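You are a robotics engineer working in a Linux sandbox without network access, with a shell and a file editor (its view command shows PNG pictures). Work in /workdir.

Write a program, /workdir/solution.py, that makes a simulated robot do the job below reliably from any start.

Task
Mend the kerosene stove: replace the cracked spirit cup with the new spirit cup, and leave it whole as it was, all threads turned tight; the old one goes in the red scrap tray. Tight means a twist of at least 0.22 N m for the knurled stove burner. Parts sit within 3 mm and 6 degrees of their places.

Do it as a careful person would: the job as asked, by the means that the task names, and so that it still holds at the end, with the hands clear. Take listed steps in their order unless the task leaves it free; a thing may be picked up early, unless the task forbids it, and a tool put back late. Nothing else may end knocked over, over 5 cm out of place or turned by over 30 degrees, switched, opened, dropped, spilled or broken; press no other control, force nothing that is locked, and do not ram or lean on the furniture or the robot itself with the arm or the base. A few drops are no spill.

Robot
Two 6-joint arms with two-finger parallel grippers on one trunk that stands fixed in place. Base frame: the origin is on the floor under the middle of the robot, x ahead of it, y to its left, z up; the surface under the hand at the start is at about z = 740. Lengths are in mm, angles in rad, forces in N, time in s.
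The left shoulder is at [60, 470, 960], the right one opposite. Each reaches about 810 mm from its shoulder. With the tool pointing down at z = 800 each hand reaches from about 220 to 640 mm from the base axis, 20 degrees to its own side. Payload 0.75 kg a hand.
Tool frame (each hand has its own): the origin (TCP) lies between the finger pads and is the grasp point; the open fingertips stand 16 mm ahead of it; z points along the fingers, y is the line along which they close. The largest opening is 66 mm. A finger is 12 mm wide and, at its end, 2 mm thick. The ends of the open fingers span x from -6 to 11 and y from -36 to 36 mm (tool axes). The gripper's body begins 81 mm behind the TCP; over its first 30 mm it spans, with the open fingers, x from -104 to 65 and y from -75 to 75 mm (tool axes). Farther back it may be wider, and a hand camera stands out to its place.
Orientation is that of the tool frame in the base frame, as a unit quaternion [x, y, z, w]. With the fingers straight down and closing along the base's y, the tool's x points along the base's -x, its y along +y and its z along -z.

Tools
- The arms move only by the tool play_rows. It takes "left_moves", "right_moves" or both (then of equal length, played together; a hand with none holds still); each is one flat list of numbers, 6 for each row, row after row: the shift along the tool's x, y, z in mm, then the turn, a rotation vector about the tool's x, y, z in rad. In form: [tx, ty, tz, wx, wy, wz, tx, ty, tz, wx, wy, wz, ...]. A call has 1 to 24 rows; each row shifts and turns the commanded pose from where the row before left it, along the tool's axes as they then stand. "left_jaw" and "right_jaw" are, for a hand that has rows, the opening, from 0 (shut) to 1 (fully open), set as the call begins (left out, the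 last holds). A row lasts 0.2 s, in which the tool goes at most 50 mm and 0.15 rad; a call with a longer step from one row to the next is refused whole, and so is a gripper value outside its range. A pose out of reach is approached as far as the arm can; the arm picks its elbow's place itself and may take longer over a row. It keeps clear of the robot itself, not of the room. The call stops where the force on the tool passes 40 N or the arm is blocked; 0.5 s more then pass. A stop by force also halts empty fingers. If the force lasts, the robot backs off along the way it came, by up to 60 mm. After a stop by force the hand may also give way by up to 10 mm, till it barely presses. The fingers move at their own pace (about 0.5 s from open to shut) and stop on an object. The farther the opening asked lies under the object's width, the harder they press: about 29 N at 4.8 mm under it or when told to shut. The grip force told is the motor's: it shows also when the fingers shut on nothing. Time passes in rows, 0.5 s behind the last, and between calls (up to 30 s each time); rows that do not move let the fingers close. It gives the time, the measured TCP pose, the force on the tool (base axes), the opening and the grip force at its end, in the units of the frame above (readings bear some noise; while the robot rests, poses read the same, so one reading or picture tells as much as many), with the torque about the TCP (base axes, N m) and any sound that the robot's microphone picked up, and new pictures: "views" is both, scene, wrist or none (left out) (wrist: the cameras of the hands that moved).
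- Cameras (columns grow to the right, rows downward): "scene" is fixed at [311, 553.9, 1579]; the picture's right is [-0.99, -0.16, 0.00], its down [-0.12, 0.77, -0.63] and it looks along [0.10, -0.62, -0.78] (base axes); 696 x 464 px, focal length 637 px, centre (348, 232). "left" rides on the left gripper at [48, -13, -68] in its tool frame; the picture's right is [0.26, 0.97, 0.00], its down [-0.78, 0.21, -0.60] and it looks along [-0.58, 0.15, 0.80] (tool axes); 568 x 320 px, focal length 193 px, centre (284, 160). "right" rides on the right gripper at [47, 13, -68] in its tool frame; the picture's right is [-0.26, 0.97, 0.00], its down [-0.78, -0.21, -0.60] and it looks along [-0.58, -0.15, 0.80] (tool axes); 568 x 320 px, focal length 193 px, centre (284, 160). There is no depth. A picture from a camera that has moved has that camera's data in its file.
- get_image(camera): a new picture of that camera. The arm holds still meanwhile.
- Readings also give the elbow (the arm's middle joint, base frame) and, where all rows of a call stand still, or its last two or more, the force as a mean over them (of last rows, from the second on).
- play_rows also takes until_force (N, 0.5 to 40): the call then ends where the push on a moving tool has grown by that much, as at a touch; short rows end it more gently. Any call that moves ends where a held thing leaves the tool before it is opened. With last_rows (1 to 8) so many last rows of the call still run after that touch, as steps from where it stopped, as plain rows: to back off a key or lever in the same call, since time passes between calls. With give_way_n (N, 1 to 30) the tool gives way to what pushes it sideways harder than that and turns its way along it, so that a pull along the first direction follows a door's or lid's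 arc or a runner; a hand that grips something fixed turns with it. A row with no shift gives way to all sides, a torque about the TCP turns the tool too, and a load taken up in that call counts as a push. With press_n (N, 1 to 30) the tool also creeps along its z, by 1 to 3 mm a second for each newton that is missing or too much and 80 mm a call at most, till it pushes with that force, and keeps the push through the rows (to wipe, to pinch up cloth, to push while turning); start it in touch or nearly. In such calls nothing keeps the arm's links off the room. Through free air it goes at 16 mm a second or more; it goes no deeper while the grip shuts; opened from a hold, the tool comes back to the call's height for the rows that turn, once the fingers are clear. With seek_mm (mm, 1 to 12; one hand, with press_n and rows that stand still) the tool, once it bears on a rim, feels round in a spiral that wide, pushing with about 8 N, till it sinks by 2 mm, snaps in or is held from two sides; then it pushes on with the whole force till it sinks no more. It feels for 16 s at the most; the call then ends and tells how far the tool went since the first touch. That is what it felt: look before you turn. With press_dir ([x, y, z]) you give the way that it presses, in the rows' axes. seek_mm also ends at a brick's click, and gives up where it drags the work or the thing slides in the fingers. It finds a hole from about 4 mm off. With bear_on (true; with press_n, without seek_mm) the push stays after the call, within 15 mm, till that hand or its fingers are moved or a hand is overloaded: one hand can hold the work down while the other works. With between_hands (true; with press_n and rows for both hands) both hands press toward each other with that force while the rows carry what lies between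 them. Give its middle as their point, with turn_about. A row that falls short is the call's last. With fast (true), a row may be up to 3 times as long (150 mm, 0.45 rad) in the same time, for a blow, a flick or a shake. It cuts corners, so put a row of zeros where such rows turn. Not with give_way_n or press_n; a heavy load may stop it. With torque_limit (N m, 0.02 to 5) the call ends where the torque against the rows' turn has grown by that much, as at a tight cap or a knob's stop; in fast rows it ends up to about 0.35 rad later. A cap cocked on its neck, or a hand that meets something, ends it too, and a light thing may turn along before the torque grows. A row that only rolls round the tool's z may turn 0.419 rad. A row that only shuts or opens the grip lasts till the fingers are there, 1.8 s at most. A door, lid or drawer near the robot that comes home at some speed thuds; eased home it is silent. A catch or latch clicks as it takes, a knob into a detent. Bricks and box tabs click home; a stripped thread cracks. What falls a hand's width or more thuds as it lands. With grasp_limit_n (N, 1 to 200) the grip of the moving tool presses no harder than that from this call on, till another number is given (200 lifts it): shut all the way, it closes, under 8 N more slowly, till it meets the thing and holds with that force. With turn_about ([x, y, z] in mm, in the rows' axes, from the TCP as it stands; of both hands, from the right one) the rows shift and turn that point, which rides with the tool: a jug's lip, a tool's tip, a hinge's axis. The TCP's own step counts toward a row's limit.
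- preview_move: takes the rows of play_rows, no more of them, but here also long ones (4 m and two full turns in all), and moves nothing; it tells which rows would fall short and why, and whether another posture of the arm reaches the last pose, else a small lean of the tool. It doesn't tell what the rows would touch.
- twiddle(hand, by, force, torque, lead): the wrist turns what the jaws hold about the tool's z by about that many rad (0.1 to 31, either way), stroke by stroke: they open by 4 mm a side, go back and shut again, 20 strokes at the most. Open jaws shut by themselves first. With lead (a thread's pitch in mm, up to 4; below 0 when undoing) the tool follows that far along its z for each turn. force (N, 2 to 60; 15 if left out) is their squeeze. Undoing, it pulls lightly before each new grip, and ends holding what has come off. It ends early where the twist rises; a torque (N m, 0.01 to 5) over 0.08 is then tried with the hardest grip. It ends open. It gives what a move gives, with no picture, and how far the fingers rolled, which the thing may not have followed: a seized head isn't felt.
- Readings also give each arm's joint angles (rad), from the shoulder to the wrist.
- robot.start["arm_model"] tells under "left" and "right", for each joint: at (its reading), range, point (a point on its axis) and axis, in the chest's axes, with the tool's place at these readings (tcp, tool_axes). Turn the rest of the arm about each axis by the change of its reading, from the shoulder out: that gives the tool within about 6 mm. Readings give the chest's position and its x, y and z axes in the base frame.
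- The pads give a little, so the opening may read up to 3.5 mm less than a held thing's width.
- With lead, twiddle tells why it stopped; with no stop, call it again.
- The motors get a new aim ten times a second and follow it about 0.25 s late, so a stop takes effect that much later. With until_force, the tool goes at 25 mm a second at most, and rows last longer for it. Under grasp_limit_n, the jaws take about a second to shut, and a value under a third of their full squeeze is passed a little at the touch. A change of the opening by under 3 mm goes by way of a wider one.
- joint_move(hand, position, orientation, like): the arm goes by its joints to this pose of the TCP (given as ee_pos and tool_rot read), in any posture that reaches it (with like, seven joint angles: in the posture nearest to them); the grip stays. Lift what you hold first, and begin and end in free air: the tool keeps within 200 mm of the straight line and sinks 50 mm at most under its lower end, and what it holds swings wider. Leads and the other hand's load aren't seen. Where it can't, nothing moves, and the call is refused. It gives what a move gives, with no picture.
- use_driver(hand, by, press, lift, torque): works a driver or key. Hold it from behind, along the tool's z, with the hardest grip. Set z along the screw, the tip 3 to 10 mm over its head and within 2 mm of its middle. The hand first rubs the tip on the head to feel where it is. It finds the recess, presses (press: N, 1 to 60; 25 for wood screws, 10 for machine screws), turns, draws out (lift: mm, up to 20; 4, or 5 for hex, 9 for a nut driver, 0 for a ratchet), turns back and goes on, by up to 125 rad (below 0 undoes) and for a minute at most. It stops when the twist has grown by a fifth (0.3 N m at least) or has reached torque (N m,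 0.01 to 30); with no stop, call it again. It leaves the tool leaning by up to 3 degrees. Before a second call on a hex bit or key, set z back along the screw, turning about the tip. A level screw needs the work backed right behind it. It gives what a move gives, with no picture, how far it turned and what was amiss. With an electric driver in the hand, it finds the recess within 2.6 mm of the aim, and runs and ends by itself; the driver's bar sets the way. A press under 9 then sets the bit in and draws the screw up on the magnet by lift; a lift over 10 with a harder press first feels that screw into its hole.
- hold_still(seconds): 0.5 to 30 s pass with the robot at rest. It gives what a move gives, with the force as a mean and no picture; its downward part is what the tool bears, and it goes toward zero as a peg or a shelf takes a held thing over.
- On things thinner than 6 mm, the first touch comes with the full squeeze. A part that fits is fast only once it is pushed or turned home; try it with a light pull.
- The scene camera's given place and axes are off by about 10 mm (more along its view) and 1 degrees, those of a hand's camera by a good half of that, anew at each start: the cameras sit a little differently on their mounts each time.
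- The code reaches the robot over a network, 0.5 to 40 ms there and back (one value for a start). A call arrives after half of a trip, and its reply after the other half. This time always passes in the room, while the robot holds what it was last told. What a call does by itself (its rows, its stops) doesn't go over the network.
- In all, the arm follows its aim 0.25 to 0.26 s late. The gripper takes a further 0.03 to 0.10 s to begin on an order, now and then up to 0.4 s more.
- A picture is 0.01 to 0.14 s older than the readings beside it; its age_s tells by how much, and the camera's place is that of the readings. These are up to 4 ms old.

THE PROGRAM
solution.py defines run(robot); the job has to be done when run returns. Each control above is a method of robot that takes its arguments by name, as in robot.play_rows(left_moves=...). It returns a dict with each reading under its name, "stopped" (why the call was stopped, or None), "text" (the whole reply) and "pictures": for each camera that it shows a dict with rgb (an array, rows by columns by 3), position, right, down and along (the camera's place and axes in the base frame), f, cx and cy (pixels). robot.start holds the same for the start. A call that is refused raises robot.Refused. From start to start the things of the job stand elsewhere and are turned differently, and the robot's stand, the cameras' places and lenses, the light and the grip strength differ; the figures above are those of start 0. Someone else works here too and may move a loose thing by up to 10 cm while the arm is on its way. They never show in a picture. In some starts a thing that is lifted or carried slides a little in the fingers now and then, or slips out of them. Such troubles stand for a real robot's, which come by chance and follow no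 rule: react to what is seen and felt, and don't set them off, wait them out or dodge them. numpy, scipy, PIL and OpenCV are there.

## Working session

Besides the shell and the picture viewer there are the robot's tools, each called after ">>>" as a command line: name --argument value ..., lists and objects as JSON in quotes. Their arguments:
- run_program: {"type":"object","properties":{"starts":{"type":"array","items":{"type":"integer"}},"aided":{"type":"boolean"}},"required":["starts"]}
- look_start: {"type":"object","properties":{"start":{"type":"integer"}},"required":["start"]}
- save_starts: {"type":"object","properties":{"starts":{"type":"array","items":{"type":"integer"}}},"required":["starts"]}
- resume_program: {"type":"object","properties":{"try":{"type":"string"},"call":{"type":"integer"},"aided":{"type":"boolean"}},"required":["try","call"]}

Start 0 reads:
time_s: 0.0
left_ee_pos: [284.6, 211.9, 1131.7]
left_tool_rot: [0.002, 1.0, 0.006, -0.006]
left_ft_force: [-0.8, 0.2, -0.5]
left_torque: [-0.04, 0.0, 0.0]
left_gripper_width: 65.9
left_finger_force: 0.1
left_joint angles: [0.853, -0.019, 0.0, 1.353, 0.002, 1.826, 0.852]
left_elbow: [94.9, 429.0, 1261.1]
right_ee_pos: [334.5, -112.8, 1047.1]
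right_tool_rot: [-0.003, 1.0, -0.008, -0.007]
right_ft_force: [-0.3, 0.1, 0.7]
right_torque: [0.02, -0.01, -0.01]
right_gripper_width: 65.9
right_finger_force: 0.0
right_joint angles: [0.915, 0.339, 0.0, 1.155, 0.002, 1.67, 0.908]
right_elbow: [155.0, -346.8, 1223.1]
chest position: [-0.0, 0.1, 960.0]
chest axes: [[1.0, 0.0, 0.0], [0.0, 1.0, 0.0], [0.0, 0.0, 1.0]]
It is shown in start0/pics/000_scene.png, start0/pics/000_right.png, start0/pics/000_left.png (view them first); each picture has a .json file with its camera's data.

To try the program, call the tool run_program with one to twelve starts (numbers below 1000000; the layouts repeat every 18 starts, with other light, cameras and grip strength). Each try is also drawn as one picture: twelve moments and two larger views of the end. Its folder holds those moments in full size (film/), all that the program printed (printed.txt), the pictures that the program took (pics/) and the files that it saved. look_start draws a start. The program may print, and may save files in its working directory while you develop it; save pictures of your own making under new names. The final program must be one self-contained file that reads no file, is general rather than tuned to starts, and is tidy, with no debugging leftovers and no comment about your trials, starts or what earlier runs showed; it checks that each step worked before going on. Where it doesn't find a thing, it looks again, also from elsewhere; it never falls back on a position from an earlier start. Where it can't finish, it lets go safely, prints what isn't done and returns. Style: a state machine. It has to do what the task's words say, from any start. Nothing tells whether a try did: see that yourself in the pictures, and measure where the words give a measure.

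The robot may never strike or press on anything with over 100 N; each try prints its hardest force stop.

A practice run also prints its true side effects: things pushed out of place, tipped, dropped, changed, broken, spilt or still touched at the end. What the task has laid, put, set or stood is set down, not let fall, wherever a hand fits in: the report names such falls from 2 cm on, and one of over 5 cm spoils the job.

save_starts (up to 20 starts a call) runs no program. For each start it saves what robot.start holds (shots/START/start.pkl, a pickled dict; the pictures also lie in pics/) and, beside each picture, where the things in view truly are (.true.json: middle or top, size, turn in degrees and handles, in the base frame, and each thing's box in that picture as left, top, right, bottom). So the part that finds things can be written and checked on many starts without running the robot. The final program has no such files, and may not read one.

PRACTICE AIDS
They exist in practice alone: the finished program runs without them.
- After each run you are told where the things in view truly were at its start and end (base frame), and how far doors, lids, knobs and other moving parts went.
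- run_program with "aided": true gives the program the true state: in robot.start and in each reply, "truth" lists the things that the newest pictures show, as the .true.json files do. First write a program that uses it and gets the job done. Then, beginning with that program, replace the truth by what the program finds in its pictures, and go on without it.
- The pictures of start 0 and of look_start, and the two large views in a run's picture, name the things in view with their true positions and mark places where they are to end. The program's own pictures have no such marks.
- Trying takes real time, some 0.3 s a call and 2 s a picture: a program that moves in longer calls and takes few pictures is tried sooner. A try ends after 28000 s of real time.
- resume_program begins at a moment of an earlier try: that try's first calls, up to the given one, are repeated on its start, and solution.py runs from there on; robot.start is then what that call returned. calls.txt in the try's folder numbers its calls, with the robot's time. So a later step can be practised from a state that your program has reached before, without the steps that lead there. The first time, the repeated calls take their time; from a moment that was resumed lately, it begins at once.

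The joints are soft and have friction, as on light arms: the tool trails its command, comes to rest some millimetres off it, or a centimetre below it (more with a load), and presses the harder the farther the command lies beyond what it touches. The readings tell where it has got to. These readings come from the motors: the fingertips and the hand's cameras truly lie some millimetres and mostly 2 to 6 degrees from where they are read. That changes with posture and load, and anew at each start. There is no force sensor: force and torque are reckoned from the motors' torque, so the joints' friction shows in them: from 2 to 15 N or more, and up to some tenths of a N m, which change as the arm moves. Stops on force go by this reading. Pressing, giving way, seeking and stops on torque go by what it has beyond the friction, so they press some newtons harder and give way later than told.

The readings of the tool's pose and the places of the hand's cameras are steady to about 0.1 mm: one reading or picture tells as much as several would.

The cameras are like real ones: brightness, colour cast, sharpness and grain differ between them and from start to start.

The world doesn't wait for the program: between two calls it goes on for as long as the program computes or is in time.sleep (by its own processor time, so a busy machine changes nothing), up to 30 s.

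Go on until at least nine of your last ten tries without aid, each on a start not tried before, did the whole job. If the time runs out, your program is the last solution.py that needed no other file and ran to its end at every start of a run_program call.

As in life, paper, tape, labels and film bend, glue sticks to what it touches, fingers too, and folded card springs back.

```bash
cd /workdir; ls -laR . | head -50; cat start0/pics/*.json; nproc; free -g; python3 -c "import cv2, scipy, numpy; print(cv2.__version__, scipy.__version__, numpy.__version__)"; python3 --version; pip list 2>/dev/null
```

```text
.:
total 16
drwxr-xr-x  4 agent agent 4096 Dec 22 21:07 .
drwxr-xr-x 22 root  root  4096 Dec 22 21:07 ..
drwxr-xr-x  2 agent agent 4096 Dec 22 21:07 pics
drwxr-xr-x  3 agent agent 4096 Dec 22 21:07 start0

./pics:
total 8
drwxr-xr-x 2 agent agent 4096 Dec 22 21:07 .
drwxr-xr-x 4 agent agent 4096 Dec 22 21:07 ..

./start0:
total 12
drwxr-xr-x 3 agent agent 4096 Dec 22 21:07 .
drwxr-xr-x 4 agent agent 4096 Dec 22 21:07 ..
drwxr-xr-x 2 agent agent 4096 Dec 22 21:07 pics

./start0/pics:
total 1036
drwxr-xr-x 2 agent agent   4096 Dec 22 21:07 .
drwxr-xr-x 3 agent agent   4096 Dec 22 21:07 ..
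-rw-r--r-- 1 agent agent    195 Jan  1  1970 000_left.json
-rw-r--r-- 1 agent agent 266418 Jan  1  1970 000_left.png
-rw-r--r-- 1 agent agent    197 Jan  1  1970 000_right.json
-rw-r--r-- 1 agent agent 277020 Jan  1  1970 000_right.png
-rw-r--r-- 1 agent agent    196 Jan  1  1970 000_scene.json
-rw-r--r-- 1 agent agent 489616 Jan  1  1970 000_scene.png
{"position": [237.3, 198.9, 1199.7], "right": [-0.2533, 0.9673, 0.0159], "down": [0.7837, 0.1954, 0.5897], "along": [0.5673, 0.1618, -0.8074], "f": 193.3, "cx": 284.0, "cy": 160.0, "age_s": 0.09}{"position": [288.9, -100.2, 1114.1], "right": [0.249, 0.9684, -0.0185], "down": [0.7857, -0.1909, 0.5885], "along": [0.5663, -0.1611, -0.8082], "f": 193.3, "cx": 284.0, "cy": 160.0, "age_s": 0.09}{"position": [311.0, 553.9, 1579.0], "right": [-0.9878, -0.1558, 0.0], "down": [-0.1207, 0.7656, -0.6319], "along": [0.0984, -0.6242, -0.775], "f": 637.4, "cx": 348.0, "cy": 232.0, "age_s": 0.106}2
               total        used        free      shared  buff/cache   available
Mem:               3           0           3           0           0           3
Swap:              0           0           0
4.12.0 1.16.1 2.3.5
Python 3.13.15
```

View /workdir/start0/pics/000_scene.png

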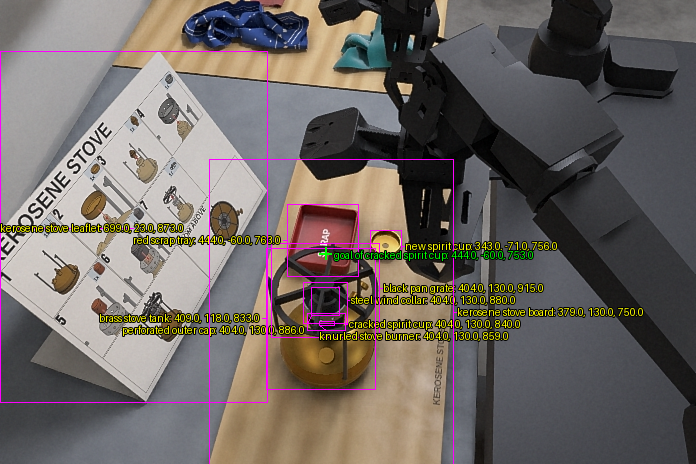

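View /workdir/start0/pics/000_right.png

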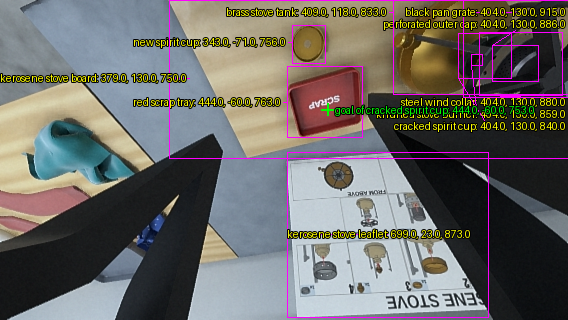

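View /workdir/start0/pics/000_left.png

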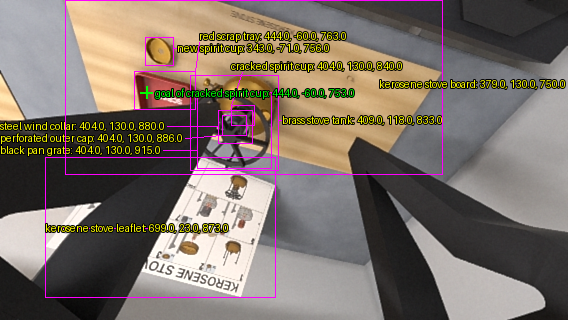

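>>> save_starts --starts '[0,1,2,3,4,5,6,7,8,9,10,11,12,13,14,15,16,17]'

```text
shots/0: start.pkl, pics/000_scene.true.json, pics/000_right.true.json, pics/000_left.true.json
shots/1: start.pkl, pics/000_scene.true.json, pics/000_right.true.json, pics/000_left.true.json
shots/2: start.pkl, pics/000_scene.true.json, pics/000_right.true.json, pics/000_left.true.json
shots/3: start.pkl, pics/000_scene.true.json, pics/000_right.true.json, pics/000_left.true.json
shots/4: start.pkl, pics/000_scene.true.json, pics/000_right.true.json, pics/000_left.true.json
shots/5: start.pkl, pics/000_scene.true.json, pics/000_right.true.json, pics/000_left.true.json
shots/6: start.pkl, pics/000_scene.true.json, pics/000_right.true.json, pics/000_left.true.json
shots/7: start.pkl, pics/000_scene.true.json, pics/000_right.true.json, pics/000_left.true.json
shots/8: start.pkl, pics/000_scene.true.json, pics/000_right.true.json, pics/000_left.true.json
shots/9: start.pkl, pics/000_scene.true.json, pics/000_right.true.json, pics/000_left.true.json
shots/10: start.pkl, pics/000_scene.true.json, pics/000_right.true.json, pics/000_left.true.json
shots/11: start.pkl, pics/000_scene.true.json, pics/000_right.true.json, pics/000_left.true.json
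shots/12: start.pkl, pics/000_scene.true.json, pics/000_right.true.json, pics/000_left.true.json
shots/13: start.pkl, pics/000_scene.true.json, pics/000_right.true.json, pics/000_left.true.json
shots/14: start.pkl, pics/000_scene.true.json, pics/000_right.true.json, pics/000_left.true.json
shots/15: start.pkl, pics/000_scene.true.json, pics/000_right.true.json, pics/000_left.true.json
shots/16: start.pkl, pics/000_scene.true.json, pics/000_right.true.json, pics/000_left.true.json
shots/17: start.pkl, pics/000_scene.true.json, pics/000_right.true.json, pics/000_left.true.json
```

```bash
cd /workdir; ls shots/0 shots/0/pics; cat shots/0/pics/000_scene.true.json; echo; python3 -c "
import pickle
d=pickle.load(open('shots/0/start.pkl','rb'))
for k,v in d.items():
    if k=='pictures':
        for c,p in v.items(): print(c,{a:(b if a!='rgb' else b.shape) for a,b in p.items()})
    else: print(k,repr(v))
"
```

```text
shots/0:
pics
start.pkl

shots/0/pics:
000_left.json
000_left.png
000_left.true.json
000_right.json
000_right.png
000_right.true.json
000_scene.json
000_scene.png
000_scene.true.json
{"time_s": 0.0, "things": [{"name": "new spirit cup", "centre": [343.0, -71.0, 756.0], "size": [50.0, 50.0, 14.0], "yaw": -125.0, "tilt": 0, "foot_top_z": [749.0, 763.0], "box": [370, 230, 401, 258]}, {"name": "steel wind collar", "centre": [404.0, 130.0, 880.0], "size": [58.0, 58.0, 23.0], "yaw": -90.0, "tilt": 0, "foot_top_z": [868.0, 891.0], "box": [303, 282, 347, 323]}, {"name": "perforated outer cap", "centre": [404.0, 130.0, 886.0], "size": [36.0, 36.0, 32.0], "yaw": -90.0, "tilt": 0, "foot_top_z": [870.0, 902.0], "box": [311, 287, 339, 315]}, {"name": "black pan grate", "centre": [404.0, 130.0, 915.0], "size": [137.0, 137.0, 17.0], "yaw": -90.0, "tilt": 0, "foot_top_z": [907.0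, 924.0], "box": [271, 243, 379, 337]}, {"name": "knurled stove burner", "centre": [404.0, 130.0, 859.0], "size": [38.0, 38.0, 47.0], "yaw": -90.0, "tilt": 0, "foot_top_z": [835.0, 882.0], "box": [319, 321, 334, 325]}, {"name": "cracked spirit cup", "centre": [404.0, 130.0, 840.0], "size": [50.0, 50.0, 14.0], "yaw": -90.0, "tilt": 0, "foot_top_z": [833.0, 847.0], "box": [307, 313, 345, 330]}, {"name": "kero scrap", "top": [444.0, -60.0, 753.0], "size": [114.0, 94.0], "yaw": -90.0}, {"name": "red scrap tray", "centre": [444.0, -60.0, 763.0], "size": [120.0, 100.0, 28.0], "yaw": -90.0, "tilt": 0, "foot_top_z": [749.0, 777.0], "box": [287, 204, 358, 276]}, {"name": "brass stove tank", "centre": [409.0, 118.0, 833.0], "size": [159.0, 143.0, 168.0], "yaw": -90.0, "tilt": 0, "foot_top_z": [749.0, 917.0], "box": [266, 248, 375, 389]}, {"name": "kerosene stove board", "centre": [379.0, 130.0, 750.0], "size": [760.0, 300.0, 21.0], "yaw": -90.0, "tilt": 0, "foot_top_z": [740.0, 761.0], "box": [209, 159, 453, 464]}, {"name": "kerosene stove leaflet", "centre": [699.0, 23.0, 873.0], "size": [420.0, 193.0, 265.0], "yaw": -100.0, "tilt": 0, "foot_top_z": [740.0, 1005.0], "box": [0, 51, 267, 402]}]}
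stopped None
text 'time_s: 0.0\nleft_ee_pos: [284.6, 211.9, 1131.7]\nleft_tool_rot: [0.002, 1.0, 0.006, -0.006]\nleft_ft_force: [-0.8, 0.2, -0.5]\nleft_torque: [-0.04, 0.0, 0.0]\nleft_gripper_width: 65.9\nleft_finger_force: 0.1\nleft_joint angles: [0.853, -0.019, 0.0, 1.353, 0.002, 1.826, 0.852]\nleft_elbow: [94.9, 429.0, 1261.1]\nright_ee_pos: [334.5, -112.8, 1047.1]\nright_tool_rot: [-0.003, 1.0, -0.008, -0.007]\nright_ft_force: [-0.3, 0.1, 0.7]\nright_torque: [0.02, -0.01, -0.01]\nright_gripper_width: 65.9\nright_finger_force: 0.0\nright_joint angles: [0.915, 0.339, 0.0, 1.155, 0.002, 1.67, 0.908]\nright_elbow: [155.0, -346.8, 1223.1]\nchest position: [-0.0, 0.1, 960.0]\nchest axes: [[1.0, 0.0, 0.0], [0.0, 1.0, 0.0], [0.0, 0.0, 1.0]]'
time_s 0.0
left_ee_pos [284.6, 211.9, 1131.7]
left_tool_rot [0.002, 1.0, 0.006, -0.006]
left_ft_force [-0.8, 0.2, -0.5]
left_torque [-0.04, 0.0, 0.0]
left_gripper_width 65.9
left_finger_force 0.1
left_joint angles [0.853, -0.019, 0.0, 1.353, 0.002, 1.826, 0.852]
left_elbow [94.9, 429.0, 1261.1]
right_ee_pos [334.5, -112.8, 1047.1]
right_tool_rot [-0.003, 1.0, -0.008, -0.007]
right_ft_force [-0.3, 0.1, 0.7]
right_torque [0.02, -0.01, -0.01]
right_gripper_width 65.9
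right_finger_force 0.0
right_joint angles [0.915, 0.339, 0.0, 1.155, 0.002, 1.67, 0.908]
right_elbow [155.0, -346.8, 1223.1]
chest position [-0.0, 0.1, 960.0]
chest axes [[1.0, 0.0, 0.0], [0.0, 1.0, 0.0], [0.0, 0.0, 1.0]]
scene {'position': array([ 311. ,  553.9, 1579. ]), 'right': array([-0.9878, -0.1558,  0.    ]), 'down': array([-0.1207,  0.7656, -0.6319]), 'along': array([ 0.0984, -0.6242, -0.775 ]), 'f': 637.4, 'cx': 348.0, 'cy': 232.0, 'age_s': 0.106, 'rgb': (464, 696, 3)}
right {'position': array([ 288.9, -100.2, 1114.1]), 'right': array([ 0.249 ,  0.9684, -0.0185]), 'down': array([ 0.7857, -0.1909,  0.5885]), 'along': array([ 0.5663, -0.1611, -0.8082]), 'f': 193.3, 'cx': 284.0, 'cy': 160.0, 'age_s': 0.09, 'rgb': (320, 568, 3)}
left {'position': array([ 237.3,  198.9, 1199.7]), 'right': array([-0.2533,  0.9673,  0.0159]), 'down': array([0.7837, 0.1954, 0.5897]), 'along': array([ 0.5673,  0.1618, -0.8074]), 'f': 193.3, 'cx': 284.0, 'cy': 160.0, 'age_s': 0.09, 'rgb': (320, 568, 3)}
arm_model {'left': {'at': [0.85416, -0.01885, 0.0, 1.35298, 0.0014, 1.82544, 0.85102], 'range': [[-3.05433, 3.05433], [-1.81514, 1.22173], [0.0, 0.0], [0.03491, 3.10669], [-3.05433, 3.05433], [-1.8326, 2.19911], [-3.05433, 3.05433]], 'point': [[60.0, 470.0, -48.0], [60.0, 470.0, 0.0], [60.0, 470.0, 0.0], [95.4, 429.4, 301.1], [223.1, 282.8, 348.0], [287.0, 209.5, 371.4], [285.6, 210.8, 266.7]], 'axis': [[0.0, 0.0, -1.0], [0.754, 0.6568, 0.0], [0.0, 0.0, 0.0], [0.754, 0.6568, 0.0], [-0.6385, 0.733, -0.2345], [0.7543, 0.6566, -0.0013], [0.0128, -0.0126, 0.9998]], 'slides': [False, False, False, False, False, False, False], 'tcp': [284.5, 212.0, 171.7], 'tool_axes': [[-0.9999, 0.0027, 0.012], [0.0028, 0.9999, 0.0126], [-0.012, 0.0126, -0.9998]]}, 'right': {'at': [0.9149, 0.33772, 0.0, 1.15541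, 0.00209, 1.67028, 0.90705], 'range': [[-3.05433, 3.05433], [-1.81514, 1.22173], [0.0, 0.0], [0.03491, 3.10669], [-3.05433, 3.05433], [-1.8326, 2.19911], [-3.05433, 3.05433]], 'point': [[60.0, -470.0, -48.1], [60.0, -470.0, 0.0], [60.0, -470.0, 0.0], [154.9, -346.7, 263.3], [276.5, -188.7, 278.8], [337.3, -109.7, 286.6], [335.8, -111.4, 181.9]], 'axis': [[0.0, 0.0, 1.0], [-0.7925, 0.6099, 0.0], [0.0, 0.0, 0.0], [-0.7925, 0.6099, 0.0], [0.6081, 0.7901, 0.0776], [-0.7926, 0.6098, 0.002], [-0.0149, -0.0161, -0.9998]], 'slides': [False, False, False, False, False, False, False], 'tcp': [334.4, -112.9, 86.9], 'tool_axes': [[-0.9999, -0.0071, 0.0142], [-0.0074, 0.9998, -0.016], [-0.0141, -0.0161, -0.9998]]}}
```

```bash
cd /workdir; cat > mont.py <<'E'
import sys, numpy as np
from PIL import Image, ImageDraw
def mont(files,out,cols=3,scale=1,labels=None):
    ims=[Image.open(f).convert('RGB') if isinstance(f,str) else Image.fromarray(f) for f in files]
    ims=[i.resize((int(i.width*scale),int(i.height*scale)),Image.LANCZOS) for i in ims]
    w=max(i.width for i in ims);h=max(i.height for i in ims)
    rows=(len(ims)+cols-1)//cols
    M=Image.new('RGB',(w*cols,h*rows))
    for k,i in enumerate(ims):
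        d=ImageDraw.Draw(i); d.text((3,3),labels[k] if labels else (files[k][-28:] if isinstance(files[k],str) else str(k)),fill=(255,255,0))
        M.paste(i,((k%cols)*w,(k//cols)*h))
    M.save(out)
if __name__=='__main__':
    mont(sys.argv[4:],sys.argv[1],int(sys.argv[2]),float(sys.argv[3]))
E
mkdir -p v; python3 mont.py v/a.png 3 0.9 shots/{0,1,2,3,4,5,6,7,8}/pics/000_scene.png;  python3 mont.py v/b.png 3 0.9 shots/{9,10,11,12,13,14,15,16,17}/pics/000_scene.png
```

```text
(no output)
```

View /workdir/v/a.png

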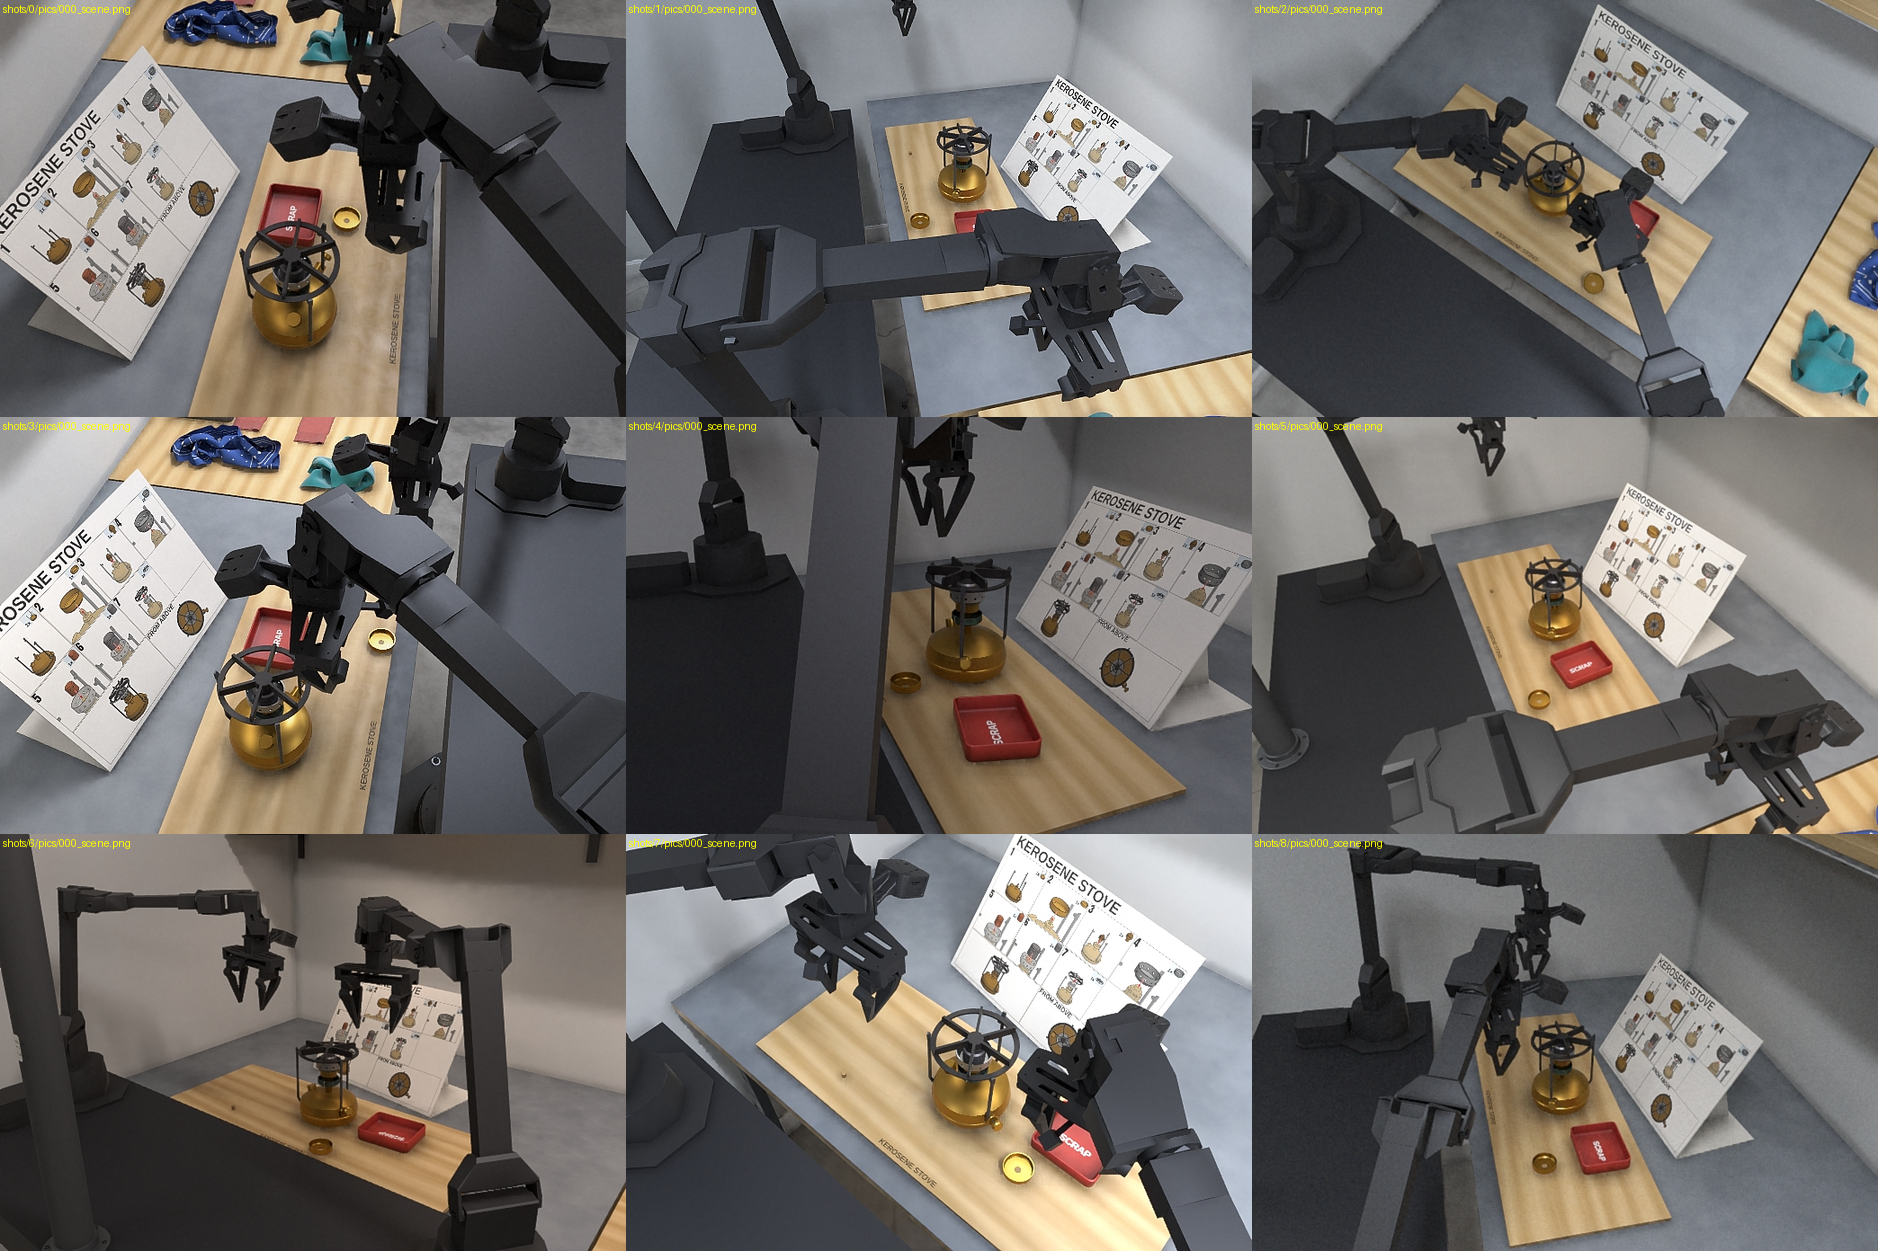

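View /workdir/v/b.png

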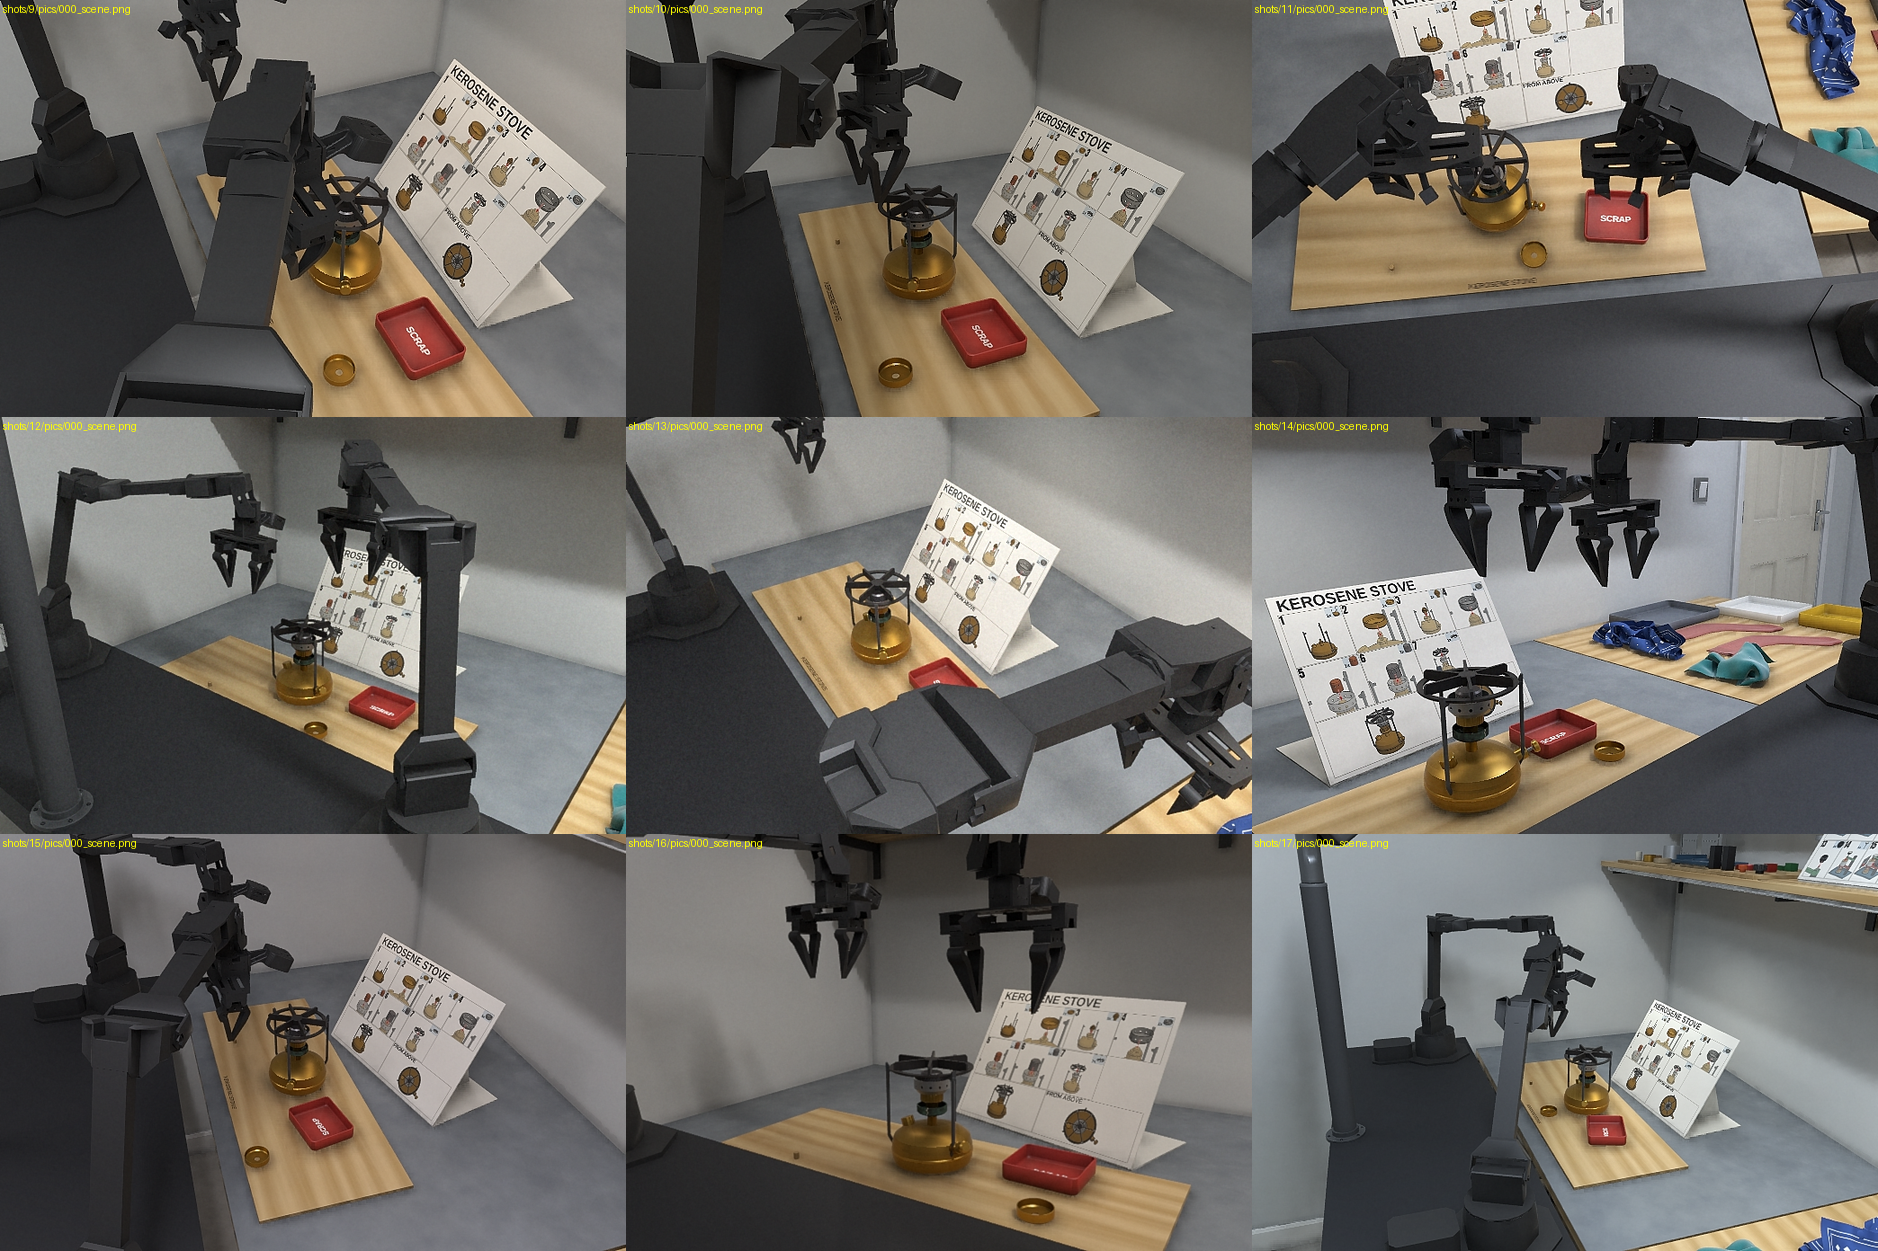

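```bash
cd /workdir; python3 -c "
import json,pickle
for s in range(18):
    d=pickle.load(open(f'shots/{s}/start.pkl','rb'))
    T={}
    for c in ['scene','left','right']:
        for t in json.load(open(f'shots/{s}/pics/000_{c}.true.json'))['things']: T[t['name']]=t
    print('---',s,d['left_ee_pos'],d['right_ee_pos'],d['chest position'],d['pictures']['scene']['position'],d['pictures']['scene']['f'],d['pictures']['left']['f'],d['pictures']['right']['f'])
    for n,t in T.items(): print('  ',n,t.get('centre',t.get('top')),t['size'],t['yaw'],t.get('foot_top_z'))
"
```

```text
--- 0 [284.6, 211.9, 1131.7] [334.5, -112.8, 1047.1] [-0.0, 0.1, 960.0] [ 311.   553.9 1579. ] 637.4 193.3 193.3
   new spirit cup [343.0, -71.0, 756.0] [50.0, 50.0, 14.0] -125.0 [749.0, 763.0]
   steel wind collar [404.0, 130.0, 880.0] [58.0, 58.0, 23.0] -90.0 [868.0, 891.0]
   perforated outer cap [404.0, 130.0, 886.0] [36.0, 36.0, 32.0] -90.0 [870.0, 902.0]
   black pan grate [404.0, 130.0, 915.0] [137.0, 137.0, 17.0] -90.0 [907.0, 924.0]
   knurled stove burner [404.0, 130.0, 859.0] [38.0, 38.0, 47.0] -90.0 [835.0, 882.0]
   cracked spirit cup [404.0, 130.0, 840.0] [50.0, 50.0, 14.0] -90.0 [833.0, 847.0]
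   kero scrap [444.0, -60.0, 753.0] [114.0, 94.0] -90.0 None
   red scrap tray [444.0, -60.0, 763.0] [120.0, 100.0, 28.0] -90.0 [749.0, 777.0]
   brass stove tank [409.0, 118.0, 833.0] [159.0, 143.0, 168.0] -90.0 [749.0, 917.0]
   kerosene stove board [379.0, 130.0, 750.0] [760.0, 300.0, 21.0] -90.0 [740.0, 761.0]
   kerosene stove leaflet [699.0, 23.0, 873.0] [420.0, 193.0, 265.0] -100.0 [740.0, 1005.0]
--- 1 [339.1, 377.6, 1161.8] [394.9, -469.7, 1034.2] [0.1, -0.2, 960.0] [ 206.9 -723.7 1543.8] 498.5 193.3 193.3
   new spirit cup [316.0, 118.0, 756.0] [50.0, 50.0, 14.0] 47.0 [749.0, 763.0]
   steel wind collar [454.0, 230.0, 880.0] [58.0, 58.0, 23.0] -90.0 [868.0, 891.0]
   perforated outer cap [454.0, 230.0, 886.0] [36.0, 36.0, 32.0] -90.0 [870.0, 902.0]
   black pan grate [454.0, 230.0, 915.0] [137.0, 137.0, 17.0] -90.0 [907.0, 924.0]
   knurled stove burner [454.0, 230.0, 859.0] [38.0, 38.0, 47.0] -90.0 [835.0, 882.0]
   cracked spirit cup [454.0, 230.0, 840.0] [50.0, 50.0, 14.0] -90.0 [833.0, 847.0]
   kero scrap [447.0, 47.0, 753.0] [114.0, 94.0] 86.0 NoneTraceback (most recent call last):
  File "<string>", line 9, in <module>
    for n,t in T.items(): print('  ',n,t.get('centre',t.get('top')),t['size'],t['yaw'],t.get('foot_top_z'))
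                                                                    ~^^^^^^^^
KeyError: 'size'
```

```bash
cd /workdir; python3 -c "
import json,pickle
for s in range(18):
    d=pickle.load(open(f'shots/{s}/start.pkl','rb'))
    T={}
    for c in ['scene','left','right']:
        for t in json.load(open(f'shots/{s}/pics/000_{c}.true.json'))['things']:
            if 'size' in t or t['name'] not in T: T[t['name']]=t
    def g(n):
        t=T.get(n,{}); return [int(v) for v in t.get('centre',t.get('top',[]))],t.get('yaw')
    print(s,'L',[int(v) for v in d['left_ee_pos']],'R',[int(v) for v in d['right_ee_pos']],'cam',d['pictures']['scene']['position'].astype(int),d['pictures']['scene']['f'],d['pictures']['left']['f'])
    print('    stove',*g('black pan grate'),'cup',*g('new spirit cup'),'tray',*g('red scrap tray'),'board',*g('kerosene stove board'),'leaf',*g('kerosene stove leaflet'), [n for n in T if n not in ('new spirit cup','steel wind collar','perforated outer cap','black pan grate','knurled stove burner','cracked spirit cup','kero scrap','red scrap tray','brass stove tank','kerosene stove board','kerosene stove leaflet')])
"
python3 -c "
from PIL import Image
import os
os.chdir('/workdir')
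a=Image.open('shots/14/pics/000_scene.png').crop((0,150,340,464)).resize((1360,1256),Image.LANCZOS); a.save('v/a.png')
a=Image.open('shots/7/pics/000_scene.png').crop((300,0,660,400)).resize((1260,1400),Image.LANCZOS); a.save('v/b.png')
"
```

```text
0 L [284, 211, 1131] R [334, -112, 1047] cam [ 311  553 1579] 637.4 193.3
    stove [404, 130, 915] -90.0 cup [343, -71, 756] -125.0 tray [444, -60, 763] -90.0 board [379, 130, 750] -90.0 leaf [699, 23, 873] -100.0 []
1 L [339, 377, 1161] R [394, -469, 1034] cam [ 206 -723 1543] 498.5 193.3
    stove [454, 230, 915] -90.0 cup [316, 118, 756] 47.0 tray [] None board [429, 230, 750] -90.0 leaf [] None ['teal pack towel']
2 L [325, 138, 1047] R [332, -116, 1047] cam [  44 -228 2078] 637.4 193.3
    stove [454, 80, 915] -90.0 cup [318, -124, 756] -145.0 tray [494, -110, 763] -90.0 board [429, 80, 750] -90.0 leaf [] None []
3 L [342, 240, 1088] R [285, -39, 1045] cam [ 280  608 1613] 637.4 193.3
    stove [454, 180, 915] -90.0 cup [302, -50, 756] -7.0 tray [494, -10, 763] -90.0 board [429, 180, 750] -90.0 leaf [] None []
4 L [340, 242, 1084] R [286, -20, 1046] cam [  44 -676 1216] 637.4 193.3
    stove [404, 130, 915] -90.0 cup [287, 98, 756] -99.0 tray [360, -69, 763] 76.0 board [379, 130, 750] -90.0 leaf [] None []
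5 L [302, 357, 1150] R [394, -470, 1033] cam [  82 -697 1598] 556.9 193.3
    stove [404, 230, 915] -90.0 cup [283, 4, 756] -109.0 tray [] None board [379, 230, 750] -90.0 leaf [] None ['teal pack towel', 'blue bandana', 'red hiking sock']
6 L [310, 170, 1047] R [330, -121, 1047] cam [-497 -669 1361] 637.4 193.3
    stove [454, 80, 915] -90.0 cup [321, -3, 756] -9.0 tray [457, -90, 763] 95.0 board [429, 80, 750] -90.0 leaf [] None []
7 L [294, 197, 1108] R [335, -106, 1047] cam [  14 -197 1630] 637.4 193.3
    stove [454, 130, 915] -90.0 cup [398, -14, 756] -115.0 tray [494, -60, 763] -90.0 board [429, 130, 750] -90.0 leaf [] None []
8 L [402, 311, 1048] R [287, 6, 1045] cam [ 208 -773 1579] 637.4 193.3
    stove [454, 230, 915] -90.0 cup [375, 24, 756] -53.0 tray [494, 40, 763] -90.0 board [429, 230, 750] -90.0 leaf [718, 216, 873] -83.0 []
9 L [284, 213, 1129] R [277, -79, 1068] cam [ 132 -489 1507] 620.5 193.3
    stove [454, 130, 915] -90.0 cup [354, -60, 756] -117.0 tray [494, -60, 763] -90.0 board [429, 130, 750] -90.0 leaf [] None []
10 L [287, 206, 1135] R [282, -55, 1046] cam [ 135 -666 1300] 580.9 193.3
    stove [404, 130, 915] -90.0 cup [292, -91, 756] 157.0 tray [444, -60, 763] -90.0 board [379, 130, 750] -90.0 leaf [] None []
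11 L [301, 186, 1074] R [278, -77, 1047] cam [   3   51 1702] 585.4 193.3
    stove [404, 130, 915] -90.0 cup [288, 68, 756] 170.0 tray [345, -94, 763] -99.0 board [379, 130, 750] -90.0 leaf [] None []
12 L [277, 82, 1047] R [309, -172, 1120] cam [-505 -723 1440] 637.4 193.3
    stove [404, 30, 915] -90.0 cup [288, -96, 756] 47.0 tray [444, -160, 763] -90.0 board [379, 30, 750] -90.0 leaf [] None []
13 L [361, 448, 1119] R [394, -470, 1034] cam [ -16 -670 1540] 637.4 193.3
    stove [404, 230, 915] -90.0 cup [] None tray [] None board [379, 230, 750] -90.0 leaf [] None ['teal pack towel', 'blue bandana', 'red hiking sock']
14 L [267, 110, 1093] R [324, -137, 1047] cam [-216  500 1169] 637.4 193.3
    stove [404, 80, 915] -90.0 cup [340, -136, 756] 95.0 tray [444, -110, 763] -90.0 board [379, 80, 750] -90.0 leaf [681, 17, 873] -85.0 []
15 L [300, 188, 1079] R [283, -53, 1046] cam [ 176 -919 1586] 637.4 193.3
    stove [454, 130, 915] -90.0 cup [307, -100, 756] 3.0 tray [456, -46, 763] 101.0 board [429, 130, 750] -90.0 leaf [] None []
16 L [368, 317, 1068] R [285, -34, 1046] cam [-258 -291 1094] 605.3 193.3
    stove [454, 180, 915] -90.0 cup [366, -41, 756] -177.0 tray [494, -10, 763] -90.0 board [429, 180, 750] -90.0 leaf [] None []
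17 L [349, 230, 1078] R [286, -27, 1067] cam [ -115 -1301  1532] 637.4 193.3
    stove [454, 130, 915] -90.0 cup [333, 118, 756] 62.0 tray [443, -46, 763] -109.0 board [429, 130, 750] -90.0 leaf [] None []
```

View /workdir/v/a.png

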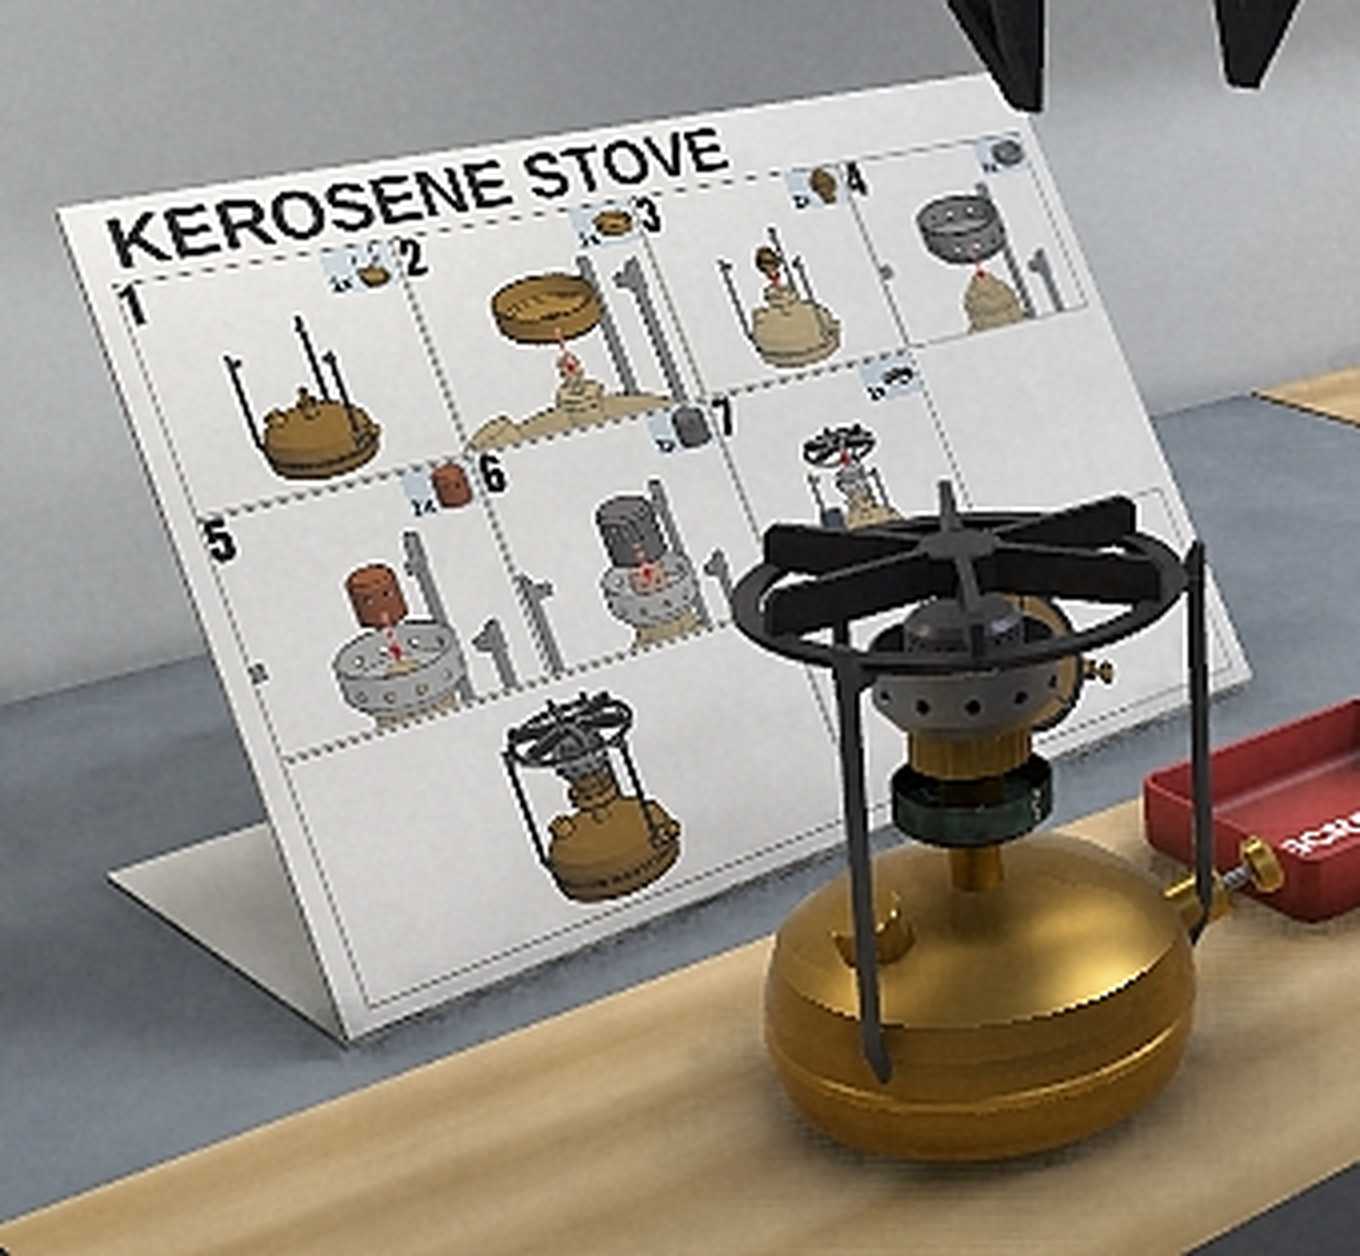

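```bash
cd /workdir; cat > base.py <<'E'
import numpy as np, pickle, time, os
from scipy.spatial.transform import Rotation as Rot
DOWN=np.diag([-1.,1.,-1.])
def rz(a): return Rot.from_rotvec([0,0,a]).as_matrix()
def ry(a): return Rot.from_rotvec([0,a,0]).as_matrix()
def rx(a): return Rot.from_rotvec([a,0,0]).as_matrix()
def rv(R): return Rot.from_matrix(R).as_rotvec()
def rm(v): return Rot.from_rotvec(v).as_matrix()
np.set_printoptions(precision=2,suppress=True,linewidth=200)
LOG=[]
def dump(): pickle.dump(LOG,open('log.pkl','wb'))
class Arm:
    def __init__(s,robot,side):
        s.r=robot; s.side=side; s.take(robot.start,'start'); s.cp=s.p.copy(); s.cR=s.R.copy()
    def take(s,d,tag=''):
        s.d=d; k=s.side
        s.p=np.array(d[k+'_ee_pos']); s.R=Rot.from_quat(d[k+'_tool_rot']).as_matrix()
        s.F=np.array(d[k+'_ft_force']); s.T=np.array(d[k+'_torque']); s.w=d[k+'_gripper_width']; s.q=np.array(d[k+'_joint angles'])
        e=dict(d); e['tag']=tag; e['side']=k
        if hasattr(s,'cp'): e['cp']=s.cp.copy(); e['cR']=s.cR.copy()
        LOG.append(e)
        return d
    def show(s,tag=''):
        print(len(LOG)-1,tag,'t',s.d['time_s'],'p',s.p,'err',s.p-s.cp,'rerr',np.degrees(rv(s.R@s.cR.T)),'F',s.F,'T',s.T,'w',s.w,s.d[s.side+'_finger_force'],s.d['stopped'] or '')
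    def go(s,p=None,R=None,step=30,rstep=.12,jaw=None,rest=0,tag='',**kw):
        p=s.cp if p is None else np.array(p,float); R=s.cR if R is None else R
        w=rv(s.cR.T@R); n=int(max(1,np.ceil(np.linalg.norm(p-s.cp)/step),np.ceil(np.linalg.norm(w)/rstep)))
        rows=[]; Rk=s.cR
        for i in range(n):
            rows.append(list(Rk.T@(p-s.cp)/n)+list(w/n)); Rk=Rk@rm(w/n)
        rows+=[[0.]*6]*rest
        s.cp=p.copy(); s.cR=R.copy()
        for i in range(0,len(rows),24):
            a={s.side+'_moves':[float(v) for r in rows[i:i+24] for v in r]}
            if jaw is not None: a[s.side+'_jaw']=jaw
            d=s.take(s.r.play_rows(**a,**kw),tag)
            if d['stopped']: break
        s.show(tag)
        return d
    def pic(s,cam=None,tag='pic'):
        d=s.r.get_image(camera=cam or s.side); e=dict(s.d); e.update(d); e['tag']=tag; e['side']=s.side; LOG.append(e); return d
def truth(d): 
    t=d.get('truth')
    if isinstance(t,dict): t=t.get('things',[])
    return {x['name']:x for x in t or []}
E
cat > e1.py <<'E'
def run(robot):
    print(os.getcwd(), os.listdir('.'))
    print(robot.start.get('truth'))
    L=Arm(robot,'left'); Rr=Arm(robot,'right')
    try:
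        S=np.array([404,130,0.])
        Rr.go([300,-350,1080],DOWN)
        for i in range(2): L.go(tag='still')
        print(L.d['text'])
        for z in (1100,1040,990,960):
            L.go(S+[0,0,z],DOWN); d=L.pic()
        print({k:v for k,v in d.items() if k!='pictures'})
        for i in range(2): L.go(tag='still')
        for i in range(6): L.go(L.cp+[1,0,0],tag='x+1')
        for i in range(6): L.go(L.cp+[-1,0,0],tag='x-1')
        for i in range(6): L.go(L.cp+[0,0,2],tag='z+2')
        for i in range(6): L.go(L.cp+[0,0,-2],tag='z-2')
        L.go(S+[0,0,980],jaw=0,rest=3); L.pic(); L.pic('scene')
        L.go(jaw=.5,rest=3); L.pic()
        L.go(jaw=1,rest=3); L.pic()
        for a in (-90,-45,45,90):
            L.go(S+[0,0,980],rz(np.radians(a))@DOWN); L.pic(); print(L.q)
        L.go(S+[-60,60,980],rz(np.radians(-45))@DOWN); L.pic()
        L.go(S+[-90,90,980]); L.go(S+[-90,90,880]); L.pic()
        L.go(S+[-90,90,820]); L.pic(); L.pic('scene')
        L.go(S+[-90,200,820]); L.pic()
    finally: dump()
E
cat base.py e1.py > solution.py
```

```text
(no output)
```

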